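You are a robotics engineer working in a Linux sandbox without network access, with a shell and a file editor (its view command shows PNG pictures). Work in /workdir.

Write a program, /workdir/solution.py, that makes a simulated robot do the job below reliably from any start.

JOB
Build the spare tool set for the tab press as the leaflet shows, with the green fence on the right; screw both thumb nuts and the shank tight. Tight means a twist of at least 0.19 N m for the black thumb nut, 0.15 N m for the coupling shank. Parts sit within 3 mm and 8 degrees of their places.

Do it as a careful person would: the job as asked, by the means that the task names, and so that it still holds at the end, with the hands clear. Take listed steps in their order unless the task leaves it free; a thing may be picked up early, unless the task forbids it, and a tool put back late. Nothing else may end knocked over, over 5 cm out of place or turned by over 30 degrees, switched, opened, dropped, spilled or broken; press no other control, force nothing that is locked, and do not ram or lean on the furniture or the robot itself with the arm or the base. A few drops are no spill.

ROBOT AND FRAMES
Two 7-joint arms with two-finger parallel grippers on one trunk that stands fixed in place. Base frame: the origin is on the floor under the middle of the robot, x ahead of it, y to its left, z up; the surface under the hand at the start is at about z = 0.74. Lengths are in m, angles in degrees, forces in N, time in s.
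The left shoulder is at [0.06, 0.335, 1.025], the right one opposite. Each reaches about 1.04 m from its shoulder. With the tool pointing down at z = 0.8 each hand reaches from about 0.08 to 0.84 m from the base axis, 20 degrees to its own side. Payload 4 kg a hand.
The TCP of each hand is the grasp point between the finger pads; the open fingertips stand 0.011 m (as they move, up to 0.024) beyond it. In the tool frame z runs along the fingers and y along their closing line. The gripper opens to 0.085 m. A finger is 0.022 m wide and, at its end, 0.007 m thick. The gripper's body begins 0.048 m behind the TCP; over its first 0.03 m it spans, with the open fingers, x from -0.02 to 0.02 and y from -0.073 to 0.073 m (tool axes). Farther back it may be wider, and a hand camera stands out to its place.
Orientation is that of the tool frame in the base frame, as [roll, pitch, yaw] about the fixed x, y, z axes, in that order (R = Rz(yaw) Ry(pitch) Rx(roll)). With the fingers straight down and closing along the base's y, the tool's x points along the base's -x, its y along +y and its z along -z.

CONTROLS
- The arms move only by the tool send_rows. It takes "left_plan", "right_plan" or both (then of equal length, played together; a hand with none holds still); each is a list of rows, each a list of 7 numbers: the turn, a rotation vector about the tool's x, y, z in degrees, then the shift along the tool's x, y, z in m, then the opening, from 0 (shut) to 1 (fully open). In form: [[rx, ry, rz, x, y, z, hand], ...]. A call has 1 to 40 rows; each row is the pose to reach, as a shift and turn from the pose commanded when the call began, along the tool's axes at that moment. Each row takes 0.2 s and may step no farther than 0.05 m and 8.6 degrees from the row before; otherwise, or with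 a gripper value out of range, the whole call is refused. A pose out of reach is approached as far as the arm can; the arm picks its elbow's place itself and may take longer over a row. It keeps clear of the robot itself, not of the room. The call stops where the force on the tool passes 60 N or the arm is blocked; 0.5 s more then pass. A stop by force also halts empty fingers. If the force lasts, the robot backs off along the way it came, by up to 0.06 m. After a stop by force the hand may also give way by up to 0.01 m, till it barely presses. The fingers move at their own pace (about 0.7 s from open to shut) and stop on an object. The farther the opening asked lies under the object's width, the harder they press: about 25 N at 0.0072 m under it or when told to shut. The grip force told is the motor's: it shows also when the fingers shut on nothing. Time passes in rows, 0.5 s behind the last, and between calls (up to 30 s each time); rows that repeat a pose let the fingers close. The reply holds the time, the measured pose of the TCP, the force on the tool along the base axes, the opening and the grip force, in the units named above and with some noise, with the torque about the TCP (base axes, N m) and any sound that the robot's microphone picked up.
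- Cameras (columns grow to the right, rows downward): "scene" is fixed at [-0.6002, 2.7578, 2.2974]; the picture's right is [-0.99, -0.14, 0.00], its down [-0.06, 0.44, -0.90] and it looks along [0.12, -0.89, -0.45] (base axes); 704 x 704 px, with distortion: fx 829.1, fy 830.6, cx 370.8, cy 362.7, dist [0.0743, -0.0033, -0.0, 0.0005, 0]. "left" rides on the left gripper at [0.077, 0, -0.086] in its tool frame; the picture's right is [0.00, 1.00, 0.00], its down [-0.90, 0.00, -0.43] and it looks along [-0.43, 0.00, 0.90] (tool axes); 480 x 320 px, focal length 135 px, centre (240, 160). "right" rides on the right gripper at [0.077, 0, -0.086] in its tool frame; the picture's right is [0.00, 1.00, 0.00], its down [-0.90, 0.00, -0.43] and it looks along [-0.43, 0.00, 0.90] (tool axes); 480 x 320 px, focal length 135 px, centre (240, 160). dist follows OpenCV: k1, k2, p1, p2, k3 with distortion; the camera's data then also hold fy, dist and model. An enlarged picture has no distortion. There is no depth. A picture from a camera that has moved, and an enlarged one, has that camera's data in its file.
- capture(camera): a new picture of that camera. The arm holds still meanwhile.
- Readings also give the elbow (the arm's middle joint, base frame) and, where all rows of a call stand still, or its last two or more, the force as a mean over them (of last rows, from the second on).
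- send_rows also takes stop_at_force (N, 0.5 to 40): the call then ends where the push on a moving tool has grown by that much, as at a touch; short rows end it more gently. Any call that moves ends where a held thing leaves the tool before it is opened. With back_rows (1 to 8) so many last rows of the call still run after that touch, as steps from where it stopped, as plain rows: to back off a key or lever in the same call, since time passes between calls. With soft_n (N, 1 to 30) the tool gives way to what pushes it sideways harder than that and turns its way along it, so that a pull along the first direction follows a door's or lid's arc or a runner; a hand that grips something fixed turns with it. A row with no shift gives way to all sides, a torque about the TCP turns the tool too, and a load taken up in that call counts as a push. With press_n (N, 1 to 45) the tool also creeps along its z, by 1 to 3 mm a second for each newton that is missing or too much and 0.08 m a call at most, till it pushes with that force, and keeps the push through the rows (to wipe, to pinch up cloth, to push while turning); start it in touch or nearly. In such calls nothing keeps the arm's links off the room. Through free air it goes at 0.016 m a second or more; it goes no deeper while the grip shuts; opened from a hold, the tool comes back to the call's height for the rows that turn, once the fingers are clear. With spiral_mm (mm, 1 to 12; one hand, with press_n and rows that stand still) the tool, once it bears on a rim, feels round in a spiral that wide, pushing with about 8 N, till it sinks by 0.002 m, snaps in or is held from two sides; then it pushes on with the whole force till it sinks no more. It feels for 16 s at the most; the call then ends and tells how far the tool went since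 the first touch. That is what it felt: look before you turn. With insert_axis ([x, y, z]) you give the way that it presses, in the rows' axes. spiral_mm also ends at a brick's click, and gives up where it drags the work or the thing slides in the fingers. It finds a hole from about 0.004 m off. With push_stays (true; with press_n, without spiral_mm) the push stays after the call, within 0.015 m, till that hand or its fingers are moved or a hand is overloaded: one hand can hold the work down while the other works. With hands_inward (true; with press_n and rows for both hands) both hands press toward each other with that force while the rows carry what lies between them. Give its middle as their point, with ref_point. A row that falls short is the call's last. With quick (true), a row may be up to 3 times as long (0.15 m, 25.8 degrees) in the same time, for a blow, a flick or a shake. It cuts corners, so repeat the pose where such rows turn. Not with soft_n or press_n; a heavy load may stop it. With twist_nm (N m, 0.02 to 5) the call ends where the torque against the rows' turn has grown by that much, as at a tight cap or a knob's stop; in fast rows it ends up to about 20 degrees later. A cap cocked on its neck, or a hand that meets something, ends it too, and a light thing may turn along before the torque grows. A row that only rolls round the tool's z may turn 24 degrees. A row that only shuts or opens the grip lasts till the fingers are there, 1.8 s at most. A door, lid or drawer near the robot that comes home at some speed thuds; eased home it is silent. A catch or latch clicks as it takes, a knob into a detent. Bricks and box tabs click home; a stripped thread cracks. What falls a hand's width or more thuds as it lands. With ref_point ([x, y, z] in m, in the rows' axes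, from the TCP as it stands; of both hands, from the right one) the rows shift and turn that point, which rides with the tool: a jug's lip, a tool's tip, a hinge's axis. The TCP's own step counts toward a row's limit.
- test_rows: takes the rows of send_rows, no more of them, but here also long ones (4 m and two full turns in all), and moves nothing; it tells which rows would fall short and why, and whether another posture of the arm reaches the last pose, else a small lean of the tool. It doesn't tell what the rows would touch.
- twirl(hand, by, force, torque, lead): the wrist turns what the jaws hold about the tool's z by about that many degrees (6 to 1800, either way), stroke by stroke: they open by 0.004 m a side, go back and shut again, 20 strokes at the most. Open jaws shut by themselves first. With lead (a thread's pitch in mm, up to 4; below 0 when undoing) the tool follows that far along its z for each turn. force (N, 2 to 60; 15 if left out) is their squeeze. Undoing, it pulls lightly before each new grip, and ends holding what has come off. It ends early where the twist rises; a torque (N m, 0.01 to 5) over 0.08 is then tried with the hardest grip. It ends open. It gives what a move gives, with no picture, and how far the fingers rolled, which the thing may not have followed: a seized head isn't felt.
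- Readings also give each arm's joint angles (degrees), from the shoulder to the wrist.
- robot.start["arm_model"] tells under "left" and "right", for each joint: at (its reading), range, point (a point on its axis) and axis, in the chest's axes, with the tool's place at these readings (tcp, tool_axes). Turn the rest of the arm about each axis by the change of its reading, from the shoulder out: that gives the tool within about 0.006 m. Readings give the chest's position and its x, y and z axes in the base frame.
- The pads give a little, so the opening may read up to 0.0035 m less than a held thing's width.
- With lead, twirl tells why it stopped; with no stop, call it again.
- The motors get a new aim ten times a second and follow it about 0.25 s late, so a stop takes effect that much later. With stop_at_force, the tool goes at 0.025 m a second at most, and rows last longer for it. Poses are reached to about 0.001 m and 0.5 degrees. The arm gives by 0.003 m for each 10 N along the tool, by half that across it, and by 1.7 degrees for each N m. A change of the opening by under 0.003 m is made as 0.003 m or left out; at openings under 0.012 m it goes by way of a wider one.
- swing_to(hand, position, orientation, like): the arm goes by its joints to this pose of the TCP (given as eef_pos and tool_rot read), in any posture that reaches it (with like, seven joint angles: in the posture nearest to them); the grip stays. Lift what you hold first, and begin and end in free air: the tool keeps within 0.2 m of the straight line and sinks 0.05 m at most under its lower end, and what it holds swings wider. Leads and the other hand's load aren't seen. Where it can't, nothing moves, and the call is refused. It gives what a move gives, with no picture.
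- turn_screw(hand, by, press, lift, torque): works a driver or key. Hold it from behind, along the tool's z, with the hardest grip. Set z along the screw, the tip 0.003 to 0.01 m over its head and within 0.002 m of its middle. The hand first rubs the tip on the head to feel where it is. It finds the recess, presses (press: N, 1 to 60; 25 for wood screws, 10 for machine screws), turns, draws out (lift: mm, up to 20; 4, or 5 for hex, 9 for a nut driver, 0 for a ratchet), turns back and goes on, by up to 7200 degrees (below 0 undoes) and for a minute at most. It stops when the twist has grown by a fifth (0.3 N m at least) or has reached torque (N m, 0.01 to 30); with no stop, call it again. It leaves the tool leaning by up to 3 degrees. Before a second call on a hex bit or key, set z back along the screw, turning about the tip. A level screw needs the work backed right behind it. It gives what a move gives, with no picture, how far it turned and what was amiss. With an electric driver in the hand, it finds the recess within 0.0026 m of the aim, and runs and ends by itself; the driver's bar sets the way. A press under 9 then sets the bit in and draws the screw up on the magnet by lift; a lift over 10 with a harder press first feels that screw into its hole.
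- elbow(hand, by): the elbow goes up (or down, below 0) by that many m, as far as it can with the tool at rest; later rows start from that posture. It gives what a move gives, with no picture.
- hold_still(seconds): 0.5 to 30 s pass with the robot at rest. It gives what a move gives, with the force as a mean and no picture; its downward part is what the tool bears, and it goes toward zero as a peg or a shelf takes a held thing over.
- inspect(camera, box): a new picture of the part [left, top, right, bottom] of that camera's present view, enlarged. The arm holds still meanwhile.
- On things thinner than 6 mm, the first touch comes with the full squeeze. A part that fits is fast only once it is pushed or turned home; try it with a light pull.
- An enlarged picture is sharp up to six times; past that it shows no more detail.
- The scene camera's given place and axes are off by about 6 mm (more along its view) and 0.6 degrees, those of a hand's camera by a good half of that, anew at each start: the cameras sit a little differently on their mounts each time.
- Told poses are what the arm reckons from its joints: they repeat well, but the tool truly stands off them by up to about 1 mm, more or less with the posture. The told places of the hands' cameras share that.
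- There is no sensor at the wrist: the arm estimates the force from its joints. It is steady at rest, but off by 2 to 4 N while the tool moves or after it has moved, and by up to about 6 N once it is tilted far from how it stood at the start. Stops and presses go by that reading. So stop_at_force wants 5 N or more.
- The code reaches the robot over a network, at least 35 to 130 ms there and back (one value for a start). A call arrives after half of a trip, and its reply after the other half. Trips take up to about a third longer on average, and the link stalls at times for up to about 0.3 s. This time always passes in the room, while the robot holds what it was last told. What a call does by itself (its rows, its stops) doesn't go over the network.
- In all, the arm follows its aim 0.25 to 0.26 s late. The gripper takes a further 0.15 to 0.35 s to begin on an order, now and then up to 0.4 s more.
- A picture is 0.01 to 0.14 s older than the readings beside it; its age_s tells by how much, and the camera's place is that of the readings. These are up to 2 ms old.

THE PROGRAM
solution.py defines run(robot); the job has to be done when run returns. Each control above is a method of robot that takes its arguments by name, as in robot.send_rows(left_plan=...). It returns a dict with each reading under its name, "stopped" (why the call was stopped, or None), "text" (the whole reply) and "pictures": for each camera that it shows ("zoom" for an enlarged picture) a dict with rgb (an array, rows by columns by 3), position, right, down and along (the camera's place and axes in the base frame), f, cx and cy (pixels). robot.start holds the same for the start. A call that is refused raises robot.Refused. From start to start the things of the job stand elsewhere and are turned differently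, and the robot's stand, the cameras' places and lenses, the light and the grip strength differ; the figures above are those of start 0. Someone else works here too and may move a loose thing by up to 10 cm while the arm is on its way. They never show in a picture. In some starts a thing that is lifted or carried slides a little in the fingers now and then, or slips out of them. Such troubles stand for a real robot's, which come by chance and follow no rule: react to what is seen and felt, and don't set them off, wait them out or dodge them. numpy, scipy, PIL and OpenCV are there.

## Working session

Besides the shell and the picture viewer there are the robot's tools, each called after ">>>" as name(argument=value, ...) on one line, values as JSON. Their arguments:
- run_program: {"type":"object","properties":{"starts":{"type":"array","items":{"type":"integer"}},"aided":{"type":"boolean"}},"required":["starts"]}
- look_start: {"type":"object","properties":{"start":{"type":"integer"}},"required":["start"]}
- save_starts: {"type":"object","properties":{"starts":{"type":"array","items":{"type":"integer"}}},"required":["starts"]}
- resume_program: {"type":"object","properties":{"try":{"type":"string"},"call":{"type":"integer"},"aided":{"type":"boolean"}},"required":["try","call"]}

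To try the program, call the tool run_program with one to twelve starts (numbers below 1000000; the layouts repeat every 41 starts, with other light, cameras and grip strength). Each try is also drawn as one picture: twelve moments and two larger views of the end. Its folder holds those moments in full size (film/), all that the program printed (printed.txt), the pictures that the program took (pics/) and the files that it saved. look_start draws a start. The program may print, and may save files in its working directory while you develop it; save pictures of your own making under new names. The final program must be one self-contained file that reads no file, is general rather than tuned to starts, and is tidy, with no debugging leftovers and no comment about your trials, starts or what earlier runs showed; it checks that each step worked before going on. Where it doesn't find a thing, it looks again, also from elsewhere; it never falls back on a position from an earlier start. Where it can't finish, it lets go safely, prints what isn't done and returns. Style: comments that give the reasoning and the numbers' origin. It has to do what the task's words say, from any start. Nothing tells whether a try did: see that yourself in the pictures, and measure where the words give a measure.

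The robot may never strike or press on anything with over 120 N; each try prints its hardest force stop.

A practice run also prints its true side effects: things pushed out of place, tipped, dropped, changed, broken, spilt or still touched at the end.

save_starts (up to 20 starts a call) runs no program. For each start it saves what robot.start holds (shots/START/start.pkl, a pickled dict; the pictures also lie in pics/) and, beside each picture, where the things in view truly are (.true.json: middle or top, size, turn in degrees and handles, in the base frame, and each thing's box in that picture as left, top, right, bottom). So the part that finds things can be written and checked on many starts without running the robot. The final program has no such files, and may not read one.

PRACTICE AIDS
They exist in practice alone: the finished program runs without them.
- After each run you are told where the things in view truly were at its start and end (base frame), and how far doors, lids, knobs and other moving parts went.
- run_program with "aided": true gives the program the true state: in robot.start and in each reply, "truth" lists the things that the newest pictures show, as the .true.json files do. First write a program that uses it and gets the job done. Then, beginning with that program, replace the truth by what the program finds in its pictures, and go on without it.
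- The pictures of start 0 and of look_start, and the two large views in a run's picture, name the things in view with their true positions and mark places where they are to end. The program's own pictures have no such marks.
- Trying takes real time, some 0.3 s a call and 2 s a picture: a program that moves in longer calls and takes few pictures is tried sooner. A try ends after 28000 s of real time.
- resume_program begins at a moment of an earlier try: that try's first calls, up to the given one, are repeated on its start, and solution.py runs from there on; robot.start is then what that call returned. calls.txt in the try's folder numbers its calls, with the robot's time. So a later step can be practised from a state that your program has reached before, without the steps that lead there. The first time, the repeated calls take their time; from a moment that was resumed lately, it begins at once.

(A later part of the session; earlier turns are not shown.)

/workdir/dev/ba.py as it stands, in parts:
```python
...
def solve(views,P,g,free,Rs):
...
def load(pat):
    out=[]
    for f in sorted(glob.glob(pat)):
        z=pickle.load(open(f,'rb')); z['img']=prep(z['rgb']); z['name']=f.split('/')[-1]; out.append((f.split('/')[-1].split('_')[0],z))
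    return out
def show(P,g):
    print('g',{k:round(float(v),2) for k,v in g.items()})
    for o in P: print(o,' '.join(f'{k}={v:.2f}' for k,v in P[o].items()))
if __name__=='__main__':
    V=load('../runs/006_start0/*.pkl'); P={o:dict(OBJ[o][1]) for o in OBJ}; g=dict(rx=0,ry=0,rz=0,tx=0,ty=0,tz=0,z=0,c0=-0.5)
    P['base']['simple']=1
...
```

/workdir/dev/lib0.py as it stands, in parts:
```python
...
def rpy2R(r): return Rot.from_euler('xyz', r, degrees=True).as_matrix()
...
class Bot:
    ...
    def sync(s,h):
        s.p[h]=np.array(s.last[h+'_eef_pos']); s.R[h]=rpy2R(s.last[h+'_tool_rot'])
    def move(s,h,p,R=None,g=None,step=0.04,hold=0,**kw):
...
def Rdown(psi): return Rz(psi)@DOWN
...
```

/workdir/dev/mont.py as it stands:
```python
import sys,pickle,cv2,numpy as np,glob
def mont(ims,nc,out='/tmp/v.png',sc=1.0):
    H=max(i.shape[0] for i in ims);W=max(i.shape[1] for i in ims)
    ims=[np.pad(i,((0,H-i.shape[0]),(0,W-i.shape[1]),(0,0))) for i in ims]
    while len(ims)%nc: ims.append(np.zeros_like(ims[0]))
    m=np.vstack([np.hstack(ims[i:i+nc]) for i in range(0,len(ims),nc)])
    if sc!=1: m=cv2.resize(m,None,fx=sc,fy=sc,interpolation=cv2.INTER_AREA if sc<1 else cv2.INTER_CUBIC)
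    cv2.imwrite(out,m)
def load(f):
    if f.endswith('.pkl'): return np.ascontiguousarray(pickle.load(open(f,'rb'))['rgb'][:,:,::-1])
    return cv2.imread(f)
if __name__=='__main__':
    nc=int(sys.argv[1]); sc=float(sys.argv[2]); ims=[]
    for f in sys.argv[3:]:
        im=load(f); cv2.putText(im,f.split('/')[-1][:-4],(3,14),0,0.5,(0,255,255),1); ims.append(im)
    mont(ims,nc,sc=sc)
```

View /tmp/v.png

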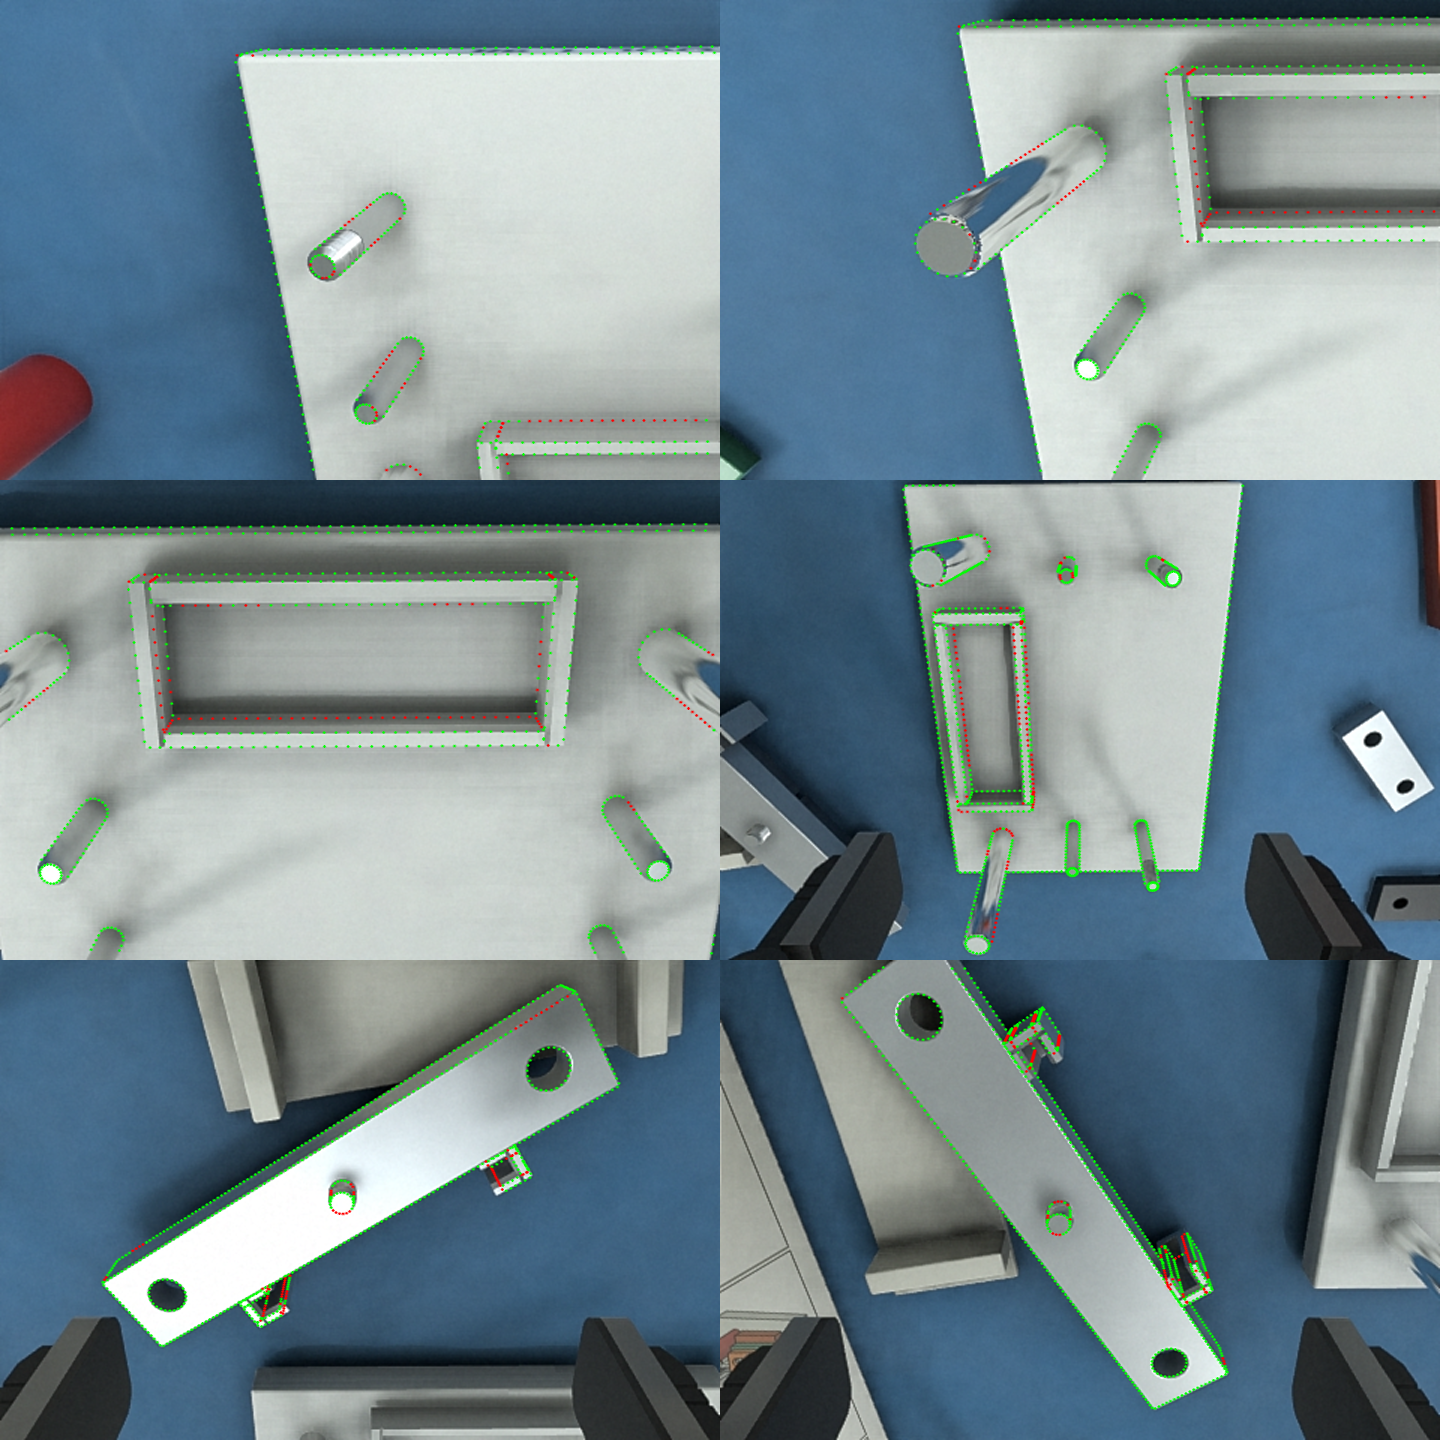

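```bash
cd /workdir/dev; cat > ba3.py <<'E'
from ba import *
V=load('../runs/006_start0/*.pkl'); P,g=pickle.load(open('ba1.pk','rb')); P0,g0=pickle.load(open('ba0.pk','rb'))
for o in P:
    for k in P[o]:
        if k not in('x','y','a','simple'): P[o][k]*=0.9535
    if 'a' in P[o]: P[o]['a']=P0[o]['a']
g=g0
P['base'].update(L=85,W=60,ph=84,H=15,dh=50,sh=60,kh=27,ky1=23.5,ky2=48.5); P['bed'].update(W=78,L=29,H=10); P['slv'].update(H=45)
G=[('g',k) for k in('rx','ry','rz','tx','ty','tz')]
pose=lambda os:[(o,k) for o in os for k in 'xya' if k in P[o]]
dims=lambda os:[(o,k) for o in os for k in P[o] if k not in('x','y','a','simple')]
solve(V,P,g,G+pose(P),[2,1.5,1,1,1,0.7,0.7]); show({o:{k:P[o][k] for k in 'xya' if k in P[o]} for o in P},g)
fix=[('bed','W'),('bed','L'),('base','L'),('base','W'),('bed','H'),('ris','H'),('stop','H'),('fence','H'),('clamp','H'),('slv','H')]
for o,h in dict(ris=11,stop=8,fence=8,clamp=7).items(): P[o]['H']=h
solve(V,P,g,G+pose(P)+[d for d in dims(P) if d not in fix],[1,1,0.8,0.6,0.5,0.5,0.5,0.5])
show(P,g); pickle.dump((P,g),open('ba2.pk','wb'))
# per-view shifts
for o in('base','bed','ris','fence','ram'):
    out=[]
    for psi in('-10','80','170','260'):
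        Q={o:dict(P[o])}; gg=dict(g)
        import io,contextlib
        with contextlib.redirect_stdout(io.StringIO()): solve([v for v in V if v[0]==o and v[1]['name'].replace('.pkl','').split('_')[1]==psi],Q,gg,pose([o])+[('g','z')],[0.7,0.5,0.5,0.5])
        out.append([Q[o][k]-P[o][k] for k in 'xya']+[gg['z']])
    print(o,np.round(out,2).tolist())
E
time python3 ba3.py
```

```text
med 0.32 18713
g {'rx': -0.21, 'ry': -0.59, 'rz': 1.25, 'tx': 3.56, 'ty': 2.03, 'tz': -4.31, 'z': 0.0, 'c0': -0.5}
base x=564.98 y=63.29 a=-101.14
bed x=396.65 y=-23.95 a=-82.59
ris x=429.39 y=115.29 a=29.68
stop x=399.22 y=206.11 a=-100.69
fence x=545.27 y=260.26 a=-151.56
clamp x=381.58 y=112.37 a=-1.45
anv x=480.06 y=-116.81 a=-93.21
ins x=526.14 y=-203.42 a=-165.33
slv x=558.40 y=-90.50
guard x=748.50 y=258.83 a=-76.34
ram x=712.78 y=89.74 a=-68.89
med 0.29 18573
g {'rx': -0.29, 'ry': -0.73, 'rz': 1.52, 'tx': 4.01, 'ty': 1.79, 'tz': -4.56, 'z': 0.0, 'c0': -0.5}
base x=564.97 y=63.29 a=-101.45 L=85.00 W=60.00 H=15.62 px=64.07 py=36.16 pr=4.93 pr2=4.07 ph=84.13 dx=58.10 dy=2.10 dr=2.94 dr2=2.02 dh=50.11 sx=58.11 sy=-29.95 sr=2.90 sr2=2.02 sh=59.70 kx=38.70 kx2=42.78 ky0=20.01 ky1=23.97 ky2=48.07 ky3=52.37 kh=26.77 simple=0.00
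bed x=396.65 y=-23.93 a=-82.90 W=78.00 L=29.00 H=10.00 hx=58.08 hy=16.02 r=3.54 ox=-0.01 oy=-0.01
ris x=429.39 y=115.29 a=29.38 W=9.91 L=25.95 H=11.00 hy=16.01 r=3.80 ox=0.00 oy=0.04
stop x=399.22 y=206.11 a=-101.00 W=12.35 L=27.87 H=8.00 hy=16.04 r=3.94 ox=-0.01 oy=-0.01
fence x=545.27 y=260.27 a=-151.88 W=12.35 L=27.93 H=8.00 hy=16.01 r=3.79 ox=0.02 oy=-0.03
clamp x=381.59 y=112.38 a=-1.75 W=9.50 L=25.03 H=7.00 sl=16.03 r=3.78 oy=0.00
anv x=480.08 y=-116.80 a=-93.51 W=17.37 L=11.36 H=15.42
ins x=525.98 y=-203.45 a=-165.64 W=38.11 L=11.55 H=4.31 fin=1.85 fl=11.48 fh=19.86
slv x=558.40 y=-90.50 R=10.07 r=5.41 H=45.00
guard x=748.53 y=258.67 a=-76.63 W=42.90 L=1.87 H=53.12
ram x=712.79 y=89.71 a=-69.20 L=78.19 W=13.97 z0=13.09 z1=27.53 hx=64.21 oy=0.00 r=5.62 bx0=38.33 bx1=47.31 bx2=44.87 by0=-24.62 by1=-22.70 by2=-15.58 bz0=2.86 bz1=27.96 soy=0.27 sr=3.46 sh=36.83
base [[0.04, 0.08, -0.02, -0.03], [0.02, -0.05, -0.01, 0.1], [-0.07, -0.05, 0.01, -0.06], [0.01, 0.02, -0.03, -0.07]]
bed [[-0.0, -0.02, -0.04, 0.41], [-0.08, -0.39, -0.01, 0.63], [0.1, -0.0, 0.03, 0.22], [-0.21, 0.37, 0.03, 0.37]]
ris [[0.01, -0.1, 0.03, 0.03], [-0.07, -0.16, 0.02, 0.34], [-0.32, 0.11, 0.01, -0.8], [0.02, 0.1, -0.02, -0.12]]
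fence [[-0.2, -0.05, 0.01, -0.11], [0.21, -0.15, -0.08, 0.25], [-0.31, 0.06, -0.01, -0.81], [-0.04, 0.08, -0.03, -0.06]]
ram [[0.19, -0.11, -0.01, -0.13], [-0.18, 0.05, 0.0, 0.16], [0.1, -0.02, 0.05, 0.13], [-0.05, 0.1, 0.01, 0.04]]
real	0m13.208s
user	0m22.602s
sys	0m0.144s
```

```bash
cd /workdir
cat dev/lib0.py > solution.py; cat >> solution.py <<'E'
def run(robot):
    b=Bot(robot); L=open('log.txt','w'); P=lambda *a: print(*a,file=L,flush=True)
    for h,sg in(('left',1),('right',-1)):
        t=time.time()
        try:
            r=robot.swing_to(hand=h,position=[0.42,0.33*sg,1.02],orientation=[180,0,180+sg*40],like=[0,20,0,90,0,70,135])
            P(h,r['time_s'],r['stopped'],r[h+'_joint angles'],r[h+'_eef_pos'],r[h+'_tool_rot'],time.time()-t); b.last=r; b.sync(h)
        except robot.Refused as e: P('refused',e)
    h='left'
    b.move(h,[0.5,0.1,0.9],Rdown(60),hold=2)
    for k in range(3):
        r=robot.hold_still(seconds=0.5); z=robot.inspect(camera=h,box=[200,100,280,153])['pictures']['zoom']
        P(r['left_eef_pos'],r['left_tool_rot'],r['left_wrist_force'],z['position'],z['along'],z['right'],z['f'],z['cx'],z['cy'])
    for d in (0.0002,0.0002,0.0002,0.0005,-0.0005,-0.0003,0.001,-0.001,0.003,-0.003):
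        p0=np.array(r['left_eef_pos']); R=rpy2R(r['left_tool_rot']); r=robot.send_rows(left_plan=[[0,0,d*200,d,0,0,1]]*2)
        P(d,np.round(R.T@(r['left_eef_pos']-p0)*1000,2),r['left_tool_rot'],r['left_wrist_force'],r['time_s'])
    for rows in ([[0,0,0,0.05,0,0,1]],[[0,0,0,-0.6,0,0,1]],[[0,0,170,0,0,0,1]],[[0,0,-100,0,0,0,1],[0,0,-200,0,0,0,1],[0,0,-300,0,0,0,1]]):
        r=robot.test_rows(left_plan=rows); P({k:v for k,v in r.items() if k!='truth'})
    for g in (0.5,0.3,0.32,0.1,0.0):
        r=robot.send_rows(left_plan=[[0,0,0,0,0,0,g]]); P(g,r['time_s'],r['left_gripper_width'],r['left_grip_force'])
E
```

```text
(no output)
```

>>> run_program(starts=[13,1], aided=true)

```text
start 13: the program ran to its end; ended at 33 s after 28 calls; force stops 0; side effects: none; picture: runs/008_start13/film.png
truly, at the start (base frame, m): tool base middle [0.54, 0.101, 0.782], turned -88.0 degrees; anvil insulator middle [0.616, -0.107, 0.75], turned 79.0 degrees; bakelite bed middle [0.666, 0.161, 0.745], turned -90.0 degrees; steel anvil middle [0.673, -0.006, 0.748], turned -146.0 degrees; riser bar middle [0.425, 0.156, 0.745], turned 112.0 degrees; end stop middle [0.418, 0.306, 0.744], turned 125.0 degrees; slotted clamp middle [0.592, 0.311, 0.743], turned 79.0 degrees; setting sleeve middle [0.673, -0.078, 0.762], turned -164.0 degrees; steel anvil middle [0.533, -0.093, 0.748], turned 151.0 degrees; riser bar middle [0.497, 0.286, 0.745], turned -155.0 degrees; side fence middle [0.637, 0.382, 0.744], turned -11.0 degrees; slotted clamp middle [0.43, 0.221, 0.743], turned -152.0 degrees; setting sleeve middle [0.326, -0.079, 0.762], turned -37.0 degrees; ram plate middle [0.708, 0.196, 0.759], turned 106.0 degrees; smoked guard middle [0.725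, 0.37, 0.769], turned -98.0 degrees; black thumb nut middle [0.467, -0.046, 0.747], turned 119.0 degrees
truly, at the end (base frame, m): tool base middle [0.54, 0.101, 0.782], turned -88.0 degrees; anvil insulator middle [0.616, -0.107, 0.75], turned 79.0 degrees; bakelite bed middle [0.666, 0.161, 0.745], turned -90.0 degrees; steel anvil middle [0.673, -0.006, 0.748], turned -146.0 degrees; riser bar middle [0.425, 0.156, 0.745], turned 112.0 degrees; end stop middle [0.418, 0.306, 0.744], turned 125.0 degrees; slotted clamp middle [0.592, 0.311, 0.743], turned 79.0 degrees; setting sleeve middle [0.673, -0.078, 0.762], turned -164.0 degrees; steel anvil middle [0.533, -0.093, 0.748], turned 151.0 degrees; riser bar middle [0.497, 0.286, 0.745], turned -155.0 degrees; side fence middle [0.637, 0.382, 0.744], turned -11.0 degrees; slotted clamp middle [0.43, 0.221, 0.743], turned -152.0 degrees; setting sleeve middle [0.326, -0.079, 0.762], turned -37.0 degrees; ram plate middle [0.708, 0.196, 0.759], turned 106.0 degrees; smoked guard middle [0.725, 0.37, 0.769], turned -98.0 degrees; black thumb nut middle [0.467, -0.046, 0.747], turned 119.0 degrees

start 1: the program ran to its end; ended at 41 s after 28 calls; force stops 0; side effects: none; picture: runs/008_start1/film.png
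truly, at the start (base frame, m): tool base middle [0.585, -0.045, 0.782], turned -90.0 degrees; anvil insulator middle [0.78, -0.289, 0.75], turned -73.0 degrees; bakelite bed middle [0.71, -0.045, 0.745], turned -90.0 degrees; steel anvil middle [0.607, -0.289, 0.748], turned -107.0 degrees; riser bar middle [0.433, -0.024, 0.745], turned -119.0 degrees; end stop middle [0.404, 0.053, 0.744], turned -113.0 degrees; slotted clamp middle [0.706, 0.101, 0.743], turned -13.0 degrees; setting sleeve middle [0.631, 0.155, 0.762], turned 117.0 degrees; steel anvil middle [0.404, -0.11, 0.748], turned -122.0 degrees; riser bar middle [0.551, 0.218, 0.745], turned 30.0 degrees; side fence middle [0.621, 0.214, 0.744], turned 100.0 degrees; slotted clamp middle [0.554, 0.112, 0.743], turned 2.0 degrees; setting sleeve middle [0.648, -0.16, 0.762], turned 19.0 degrees; ram plate middle [0.769, -0.099, 0.765], turned -135.0 degrees; smoked guard middle [0.778, 0.151, 0.769], turned -87.0 degrees; black thumb nut middle [0.641, -0.239, 0.747], turned -179.0 degrees
truly, at the end (base frame, m): tool base middle [0.585, -0.045, 0.782], turned -90.0 degrees; anvil insulator middle [0.78, -0.289, 0.75], turned -73.0 degrees; bakelite bed middle [0.71, -0.045, 0.745], turned -90.0 degrees; steel anvil middle [0.607, -0.289, 0.748], turned -107.0 degrees; riser bar middle [0.433, -0.024, 0.745], turned -119.0 degrees; end stop middle [0.404, 0.053, 0.744], turned -113.0 degrees; slotted clamp middle [0.706, 0.101, 0.743], turned -13.0 degrees; setting sleeve middle [0.631, 0.155, 0.762], turned 117.0 degrees; steel anvil middle [0.404, -0.11, 0.748], turned -122.0 degrees; riser bar middle [0.551, 0.218, 0.745], turned 30.0 degrees; side fence middle [0.621, 0.214, 0.744], turned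 100.0 degrees; slotted clamp middle [0.554, 0.112, 0.743], turned 2.0 degrees; setting sleeve middle [0.648, -0.16, 0.762], turned 19.0 degrees; ram plate middle [0.769, -0.099, 0.765], turned -135.0 degrees; smoked guard middle [0.778, 0.151, 0.769], turned -87.0 degrees; black thumb nut middle [0.641, -0.239, 0.747], turned -179.0 degrees
```

```bash
cd /workdir; cat runs/*8_start13/log.txt; head -2 runs/009*/log.txt; ls runs
```

```text
left 7.3 None [-7.8, 9.4, -9.1, 101.4, 1.7, 69.3, 138.1] [0.4201, 0.3302, 1.0198] [179.9, 0.1, -139.8] 6.669445276260376
right 9.8 None [-9.9, 9.4, -11.3, 101.5, 2.0, 69.2, 137.9] [0.42, -0.3305, 1.0197] [-180.0, 0.1, 139.9] 3.4836881160736084
[0.4987, 0.099, 0.9011] [-180.0, 0.1, -120.0] [-1.3, -0.5, 0.7] [0.4607 0.0331 0.9878] [ 0.2163  0.3727 -0.9024] [-8.655e-01  5.009e-01 -5.000e-04] 809.7 240.0 361.0
[0.4987, 0.099, 0.9011] [-180.0, 0.1, -120.0] [-1.2, -0.5, 0.7] [0.4607 0.0331 0.9877] [ 0.2162  0.3728 -0.9024] [-8.655e-01  5.009e-01 -4.000e-04] 809.7 240.0 361.0
[0.4987, 0.099, 0.9011] [-180.0, 0.1, -120.0] [-1.3, -0.5, 0.7] [0.4607 0.0331 0.9877] [ 0.2162  0.3728 -0.9024] [-8.655e-01  5.009e-01 -5.000e-04] 809.7 240.0 361.0
0.0002 [0. 0. 0.] [-180.0, 0.1, -120.0] [-1.2, -0.5, 0.7] 17.1
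0.0002 [0. 0. 0.] [-180.0, 0.1, -120.0] [-1.2, -0.5, 0.7] 18.2
0.0002 [0. 0. 0.] [-180.0, 0.1, -120.0] [-1.2, -0.5, 0.7] 19.2
0.0005 [ 0.46 -0.61  0.2 ] [-180.0, 0.1, -120.5] [-0.5, -0.9, 1.0] 20.3
-0.0005 [-0.  -0.  -0.1] [-180.0, 0.1, -120.5] [-0.5, -0.9, 1.0] 21.3
-0.0003 [-0.74  0.9  -0.1 ] [-180.0, 0.1, -120.5] [1.1, -0.8, 0.4] 22.3
0.001 [ 1.57 -0.69 -0.  ] [-180.0, 0.1, -120.5] [-0.2, -0.3, 0.5] 23.4
-0.001 [-1.22  0.49  0.  ] [-180.0, 0.1, -120.5] [0.2, -2.3, 0.8] 24.4
0.003 [ 2.58 -0.36 -0.1 ] [180.0, 0.1, -121.0] [0.7, -0.4, -0.8] 25.5
-0.003 [-2.76  0.26  0.1 ] [180.0, 0.1, -120.5] [-0.8, -1.2, -0.2] 26.5
{'stopped': None, 'text': 'every row is in reach', 'every row is in reach': '', 'pictures': {}}
{'stopped': None, 'text': 'left hand would fall short: row 1 (row 1: joint 4 at its end (1 is at the shoulder); short by 0.108 m and 0.0 degrees; no clear posture reaches the last pose from here; it does with the tool turned by [8.0, -29.0, 0.0] degrees about the base axes)', 'left hand would fall short': 'row 1 (row 1: joint 4 at its end (1 is at the shoulder); short by 0.108 m and 0.0 degrees; no clear posture reaches the last pose from here; it does with the tool turned by [8.0, -29.0, 0.0] degrees about the base axes)', 'pictures': {}}
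{'stopped': None, 'text': 'left hand would fall short: row 1 (row 1: joint 6, 7 at its end (1 is at the shoulder); short by 0.0 m and 30.0 degrees; another posture of the arm reaches the last pose)', 'left hand would fall short': 'row 1 (row 1: joint 6, 7 at its end (1 is at the shoulder); short by 0.0 m and 30.0 degrees; another posture of the arm reaches the last pose)', 'pictures': {}}
{'stopped': None, 'text': 'every row is in reach', 'every row is in reach': '', 'pictures': {}}
0.5 28.5 0.0428 0.0
0.3 29.8 0.0255 0.0
0.32 30.6 0.0255 0.1
0.1 31.8 0.0075 0.1
0.0 33.1 0.0 19.0
002_start1
003_start0
004_start0
005_start0
006_start0
007_start0
008_start1
008_start13head: cannot open 'runs/009*/log.txt' for reading: No such file or directory
```

```bash
cd /workdir; cat dev/lib0.py > solution.py; cat >> solution.py <<'E'
def run(robot):
    b=Bot(robot); L=open('log.txt','w'); P=lambda *a: print(*a,file=L,flush=True)
    for h,sg in(('right',-1),('left',1)):
        r=robot.swing_to(hand=h,position=[0.42,0.33*sg,1.02],orientation=[180,0,180+sg*40],like=[0,20,0,90,0,70,135])
        b.p[h]=np.array([0.42,0.33*sg,1.02]); b.R[h]=Rdown(sg*40)
    h='left'; p0=np.array([0.58,0.05,0.83+0.05]); R0=Rdown(100); rng=np.random.default_rng(0)
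    b.move(h,p0,R0,hold=2)
    def play(offs):
        rows=[[0,0,-o[3],*map(float,R0.T@(np.array(o[:3])/1000)),1] for o in offs]
        r=robot.send_rows(left_plan=rows)
        e=Rot.from_matrix(rpy2R(r['left_tool_rot'])@R0.T).as_rotvec(degrees=True)
        return np.round(np.r_[(r['left_eef_pos']-p0)*1000,e],1).tolist(),r['left_wrist_force']
    Z=[0,0,0,0]
    def rnd(): return np.r_[rng.uniform(-20,20,3),rng.uniform(-6,6)].tolist()
    P('plain')
    for k in range(6): o=rnd(); P(np.round(o),*play([o,o,o,Z,Z,Z]))
    P('dither')
    for k in range(6):
        o=rnd(); d=[]
        for j,a in enumerate([2.0,1.6,1.3,1.1,0.9,0.7,0.5,0.3]): d+=[(np.array([1,1,1,0.5])*a*(-1)**j).tolist()]*2
        P(np.round(o),*play([o,o,o,Z]+d+[Z,Z]))
    P('circle')
    for k in range(6):
        o=rnd(); d=[]
        for j in range(24): a=2.2*(1-j/24); t=j*np.pi/2.5; d+=[[a*np.cos(t),a*np.sin(t),a*np.cos(t+0.8),0.5*a*np.sin(t+0.8)]]
        P(np.round(o),*play([o,o,o,Z]+d+[Z,Z]))
    P('same path')
    for k in range(6): o=rnd(); P(np.round(o),*play([o,o,o,[4,4,8,2],[4,4,8,2],[0,0,8,0],[0,0,8,0],[0,0,4,0],Z,Z,Z]))
    P('descent')
    for k in range(8):
        p0=p0-[0,0,0.004]; P(*play([[0,0,-2,0],[0,0,-4,0]]))
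    r=robot.hold_still(seconds=5); P(np.round((r['left_eef_pos']-p0)*1000,1))
E
```

```text
(no output)
```

>>> run_program(starts=[13], aided=true)

```text
start 13: the program ran to its end; ended at 125 s after 36 calls; force stops 0; side effects: none; picture: runs/009_start13/film.png
truly, at the start (base frame, m): tool base middle [0.54, 0.101, 0.782], turned -88.0 degrees; anvil insulator middle [0.616, -0.107, 0.75], turned 79.0 degrees; bakelite bed middle [0.666, 0.161, 0.745], turned -90.0 degrees; steel anvil middle [0.673, -0.006, 0.748], turned -146.0 degrees; riser bar middle [0.425, 0.156, 0.745], turned 112.0 degrees; end stop middle [0.418, 0.306, 0.744], turned 125.0 degrees; slotted clamp middle [0.592, 0.311, 0.743], turned 79.0 degrees; setting sleeve middle [0.673, -0.078, 0.762], turned -164.0 degrees; steel anvil middle [0.533, -0.093, 0.748], turned 151.0 degrees; riser bar middle [0.497, 0.286, 0.745], turned -155.0 degrees; side fence middle [0.637, 0.382, 0.744], turned -11.0 degrees; slotted clamp middle [0.43, 0.221, 0.743], turned -152.0 degrees; setting sleeve middle [0.326, -0.079, 0.762], turned -37.0 degrees; ram plate middle [0.708, 0.196, 0.759], turned 106.0 degrees; smoked guard middle [0.725, 0.37, 0.769], turned -98.0 degrees; black thumb nut middle [0.467, -0.046, 0.747], turned 119.0 degrees
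truly, at the end (base frame, m): tool base middle [0.54, 0.101, 0.782], turned -88.0 degrees; anvil insulator middle [0.616, -0.107, 0.75], turned 79.0 degrees; bakelite bed middle [0.666, 0.161, 0.745], turned -90.0 degrees; steel anvil middle [0.673, -0.006, 0.748], turned -146.0 degrees; riser bar middle [0.425, 0.156, 0.745], turned 112.0 degrees; end stop middle [0.418, 0.306, 0.744], turned 125.0 degrees; slotted clamp middle [0.592, 0.311, 0.743], turned 79.0 degrees; setting sleeve middle [0.673, -0.078, 0.762], turned -164.0 degrees; steel anvil middle [0.533, -0.093, 0.748], turned 151.0 degrees; riser bar middle [0.497, 0.286, 0.745], turned -155.0 degrees; side fence middle [0.637, 0.382, 0.744], turned -11.0 degrees; slotted clamp middle [0.43, 0.221, 0.743], turned -152.0 degrees; setting sleeve middle [0.326, -0.079, 0.762], turned -37.0 degrees; ram plate middle [0.708, 0.196, 0.759], turned 106.0 degrees; smoked guard middle [0.725, 0.37, 0.769], turned -98.0 degrees; black thumb nut middle [0.467, -0.046, 0.747], turned 119.0 degrees
```

```bash
cd /workdir; cat runs/009*/log.txt
```

```text
plain
[  5.  -9. -18.  -6.] [0.2, 0.2, -0.3, -0.3, 0.0, -0.0] [0.5, -2.6, 0.3]
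[13. 17.  4.  3.] [-0.1, -0.6, 0.4, 0.0, -0.1, 0.0] [0.3, -0.4, -0.1]
[ 2. 17. 13. -6.] [-0.5, -0.1, 0.1, 0.0, -0.1, -0.1] [0.6, -0.5, 1.2]
[ 14. -19.   9.  -4.] [-0.3, 0.3, -0.1, 0.0, -0.1, -0.2] [1.3, -1.8, 1.6]
[15.  2. -8. -1.] [-0.3, 0.0, 0.0, 0.1, -0.1, -0.2] [0.8, -1.8, 0.2]
[-19. -15.   7.   2.] [0.3, -0.1, -0.4, 0.1, 0.0, 0.2] [0.7, -1.8, 0.9]
dither
[ 5. -5. 20.  6.] [0.0, -0.4, -0.1, 0.0, -0.1, -0.1] [0.3, -3.0, 1.1]
[ 7.  6.  8. -1.] [0.0, -0.5, -0.2, 0.1, 0.0, -0.1] [-0.2, -1.4, 1.1]
[-15.   9.   1.  -2.] [-0.5, 0.0, -0.2, 0.1, 0.0, -0.3] [-0.2, -0.2, 1.5]
[-1. 16. 17. -2.] [0.1, -0.5, 0.0, -0.2, 0.1, -0.3] [0.5, -0.8, 1.1]
[ 3. -7.  4. -2.] [-0.1, -0.2, -0.3, -0.2, -0.0, -0.3] [0.2, -0.8, 1.5]
[ -4.  16. -11.   1.] [0.2, 0.5, 0.5, 0.0, -0.0, -0.2] [0.3, -0.5, 1.3]
circle
[-17.  13.  11.  -3.] [0.5, 0.2, 0.1, 0.1, 0.0, -0.2] [0.0, -1.5, -0.5]
[ 15. -18.  -7.  -4.] [-0.3, 0.4, 0.5, -0.0, 0.1, 0.1] [1.9, -1.4, 0.7]
[ -2.  12. -11.  -5.] [0.5, 0.1, 0.4, -0.0, 0.1, -0.2] [-0.2, -0.4, 0.6]
[ -4. -12. -16.   1.] [0.6, 0.0, 0.3, -0.1, -0.1, 0.2] [0.8, -1.0, -0.6]
[ -8.   7. -12.   5.] [0.2, 0.2, -0.3, -0.1, -0.1, 0.1] [1.0, -0.2, 0.5]
[ -5. -16.   5.   5.] [-0.2, 0.1, 0.1, -0.1, -0.0, -0.2] [1.1, -2.3, 0.3]
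same path
[-2. 18. -0. -1.] [0.1, 0.0, 0.2, 0.0, -0.0, 0.1] [0.6, -1.4, 0.9]
[ 5. 20. 18. -0.] [-0.3, 0.2, 0.2, -0.1, 0.1, -0.0] [0.3, -0.9, 2.2]
[10. -0.  1.  3.] [0.1, -0.4, 0.1, 0.1, 0.0, 0.1] [-0.3, 0.4, 2.4]
[-3.  9.  8.  5.] [0.1, 0.1, -0.2, 0.1, 0.1, 0.3] [-0.6, -2.0, 0.9]
[-15.   9.  17.   6.] [0.1, 0.4, -0.3, 0.2, 0.1, 0.2] [2.0, -1.5, 1.2]
[-19.  15.  19.   5.] [0.1, 0.2, -0.1, 0.0, -0.0, 0.0] [0.5, 0.5, 2.8]
descent
[0.1, 0.3, -0.3, -0.0, 0.1, 0.0] [0.9, -1.2, 1.6]
[0.4, 0.3, 0.0, 0.0, -0.0, 0.0] [-0.6, -0.9, 1.8]
[-0.3, -0.5, 0.2, 0.0, -0.0, 0.0] [0.6, -1.1, 2.4]
[-0.2, -0.2, -0.7, -0.0, 0.1, 0.0] [0.3, -1.0, 1.5]
[-0.1, -0.4, 0.2, 0.0, -0.0, 0.0] [0.9, -1.9, 1.5]
[-0.1, -0.1, 0.3, -0.1, -0.0, 0.0] [-0.1, -2.7, 2.1]
[-0.2, 0.3, 0.0, -0.0, 0.1, 0.0] [-0.1, -1.9, 1.5]
[0.1, 0.3, 0.0, 0.0, -0.0, 0.0] [-0.1, -1.6, 3.9]
[0.1 0.3 0. ]
```

```bash
cd /workdir
mkdir -p src; cat > src/a_head.py <<'E'
import itertools

import cv2
import numpy as np
from scipy.spatial.transform import Rotation

# ---------------------------------------------------------------------------------------------
# Poses: 4 x 4 matrices in mm, in the robot's base frame unless said otherwise. Angles: degrees.
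# ---------------------------------------------------------------------------------------------

TABLE = 740.0                        # height of the mat, as the task gives it
X, Y, Z = np.eye(3)
DOWN = np.diag([-1.0, 1.0, -1.0])    # the tool's axes with the fingers straight down


class Trouble(Exception):
    """A step didn't work out; the text tells what was seen or felt."""


def turn(axis, angle=1.0):
    return Rotation.from_rotvec(np.multiply(axis, angle), degrees=True).as_matrix()


def turn_of(R):
    return Rotation.from_matrix(R).as_rotvec(degrees=True)


def pose(p=(0, 0, 0), R=np.eye(3)):
    T = np.eye(4)
    T[:3, :3], T[:3, 3] = R, p
    return T


def inv(T):
    return pose(-T[:3, :3].T @ T[:3, 3], T[:3, :3].T)


def apply(T, points):
    return np.asarray(points, float) @ T[:3, :3].T + T[:3, 3]


def shifted(T, shift):
    return pose(T[:3, 3] + shift, T[:3, :3])


def norm(v):
    return np.linalg.norm(v, axis=-1)


def unit(v):
    return v / (norm(v)[..., None] + 1e-12)


def angle_between(a, b):
    return np.degrees(np.arctan2(norm(np.cross(a, b)), np.dot(a, b)))


def swing(a, b):
    """The rotation vector of the smallest turn that takes direction a to direction b."""
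    return unit(np.cross(a, b)) * angle_between(a, b)


def heading(v):
    return np.degrees(np.arctan2(v[1], v[0]))


def distance(A, B):
    """How far two poses are apart: (mm, degrees)."""
    return norm(A[:3, 3] - B[:3, 3]), norm(turn_of(A[:3, :3].T @ B[:3, :3]))

E
cat > dev/collect1.py <<'E'
import pickle
def run(robot):
    L=open('log.txt','w'); P=lambda *a: print(*a,file=L,flush=True)
    aim={}; last={}; views=[]
    def tool(p,psi,lean=(0,0,0)): return pose(p,turn(np.array(lean,float))@turn(Z,psi)@DOWN)
    def move(h,T,g=1):
        D=inv(aim[h])@T; rv=turn_of(D[:3,:3]); n=int(max(norm(D[:3,3])/40,norm(rv)/8))+1
        rows=[[*map(float,rv*k/n),*map(float,D[:3,3]*k/n/1000),g] for k in range(1,n+1)]
        r=robot.send_rows(**{h+'_plan':rows+rows[-1:]}); aim[h]=T; last[h]=r
        P(h,np.round(np.array(r[h+'_eef_pos'])*1000-T[:3,3],1),r[h+'_joint angles'],r['stopped'])
    def snap(h,box,tag):
        r=robot.inspect(camera=h,box=box); z=r['pictures']['zoom']; z.update(hand=h,tag=tag,tcp=last[h][h+'_eef_pos'],rot=last[h][h+'_tool_rot'],w=last[h][h+'_gripper_width'],truth=r.get('truth')); views.append(z)
    def park(h,sg): move(h,tool([380,450*sg,1000],180))
    for h,sg in(('left',1),('right',-1)):
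        r=robot.swing_to(hand=h,position=[0.38,0.45*sg,1.0],orientation=[180,0,0],like=[0,20,0,90,0,70,0]); aim[h]=tool([380,450*sg,1000],180)
        P(r[h+'_joint angles'],r['stopped'])
    base=[t for t in robot.start['truth'] if t['name']=='tool base'][0]; c=np.array(base['centre'])*1000; c[2]=765
    for h,sg in(('left',1),('right',-1)):
        for x,y in((470,330),(740,330),(760,110),(600,110),(420,110)):
            move(h,tool([x-77,y*sg,960],180)); snap(h,[120,8,360,168],'survey')
        sh=np.array([60,335*sg,0]); d=(c-sh)*[1,1,0]; az=heading(d); u=unit(d); v=np.cross(Z,u)
        s=c-u*max(0,norm(d)-600)
        for rel,off,z,lean in((180,-60*u,930,0*u),(100,30*u,880,0*u),(45,-30*v,890,-18*v),(150,50*v,890,-20*u),(220,-50*v,890,20*u),(300,0*u,880,0*u)):
            T=tool([*(s+off)[:2],z],az+rel,lean); move(h,T)
            cam=T@pose([76.8,0,-86.7],np.array([[0,1,0],[-0.9028,0,-0.4301],[-0.4301,0,0.9028]]).T)
            B=pose([*c[:2],740],turn(Z,base['yaw'])); q=apply(inv(cam)@B,[[a,b,zz] for a in(-92,92) for b in(-67,67) for zz in(0,16)]); uv=q[:,:2]/q[:,2:]*134.9+[240,160]
            snap(h,[*map(float,np.maximum(uv.min(0),0)),*map(float,np.minimum(uv.max(0),[480,320]))],'calib')
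        snap(h,[160,125,320,232],'fingers')
        move(h,tool([*s[:2],950],az+220)); park(h,sg)
    pickle.dump(dict(views=views,truth=robot.start['truth']),open('data.pkl','wb'))
E
cat src/a_head.py dev/collect1.py > solution.py
```

```text
(no output)
```

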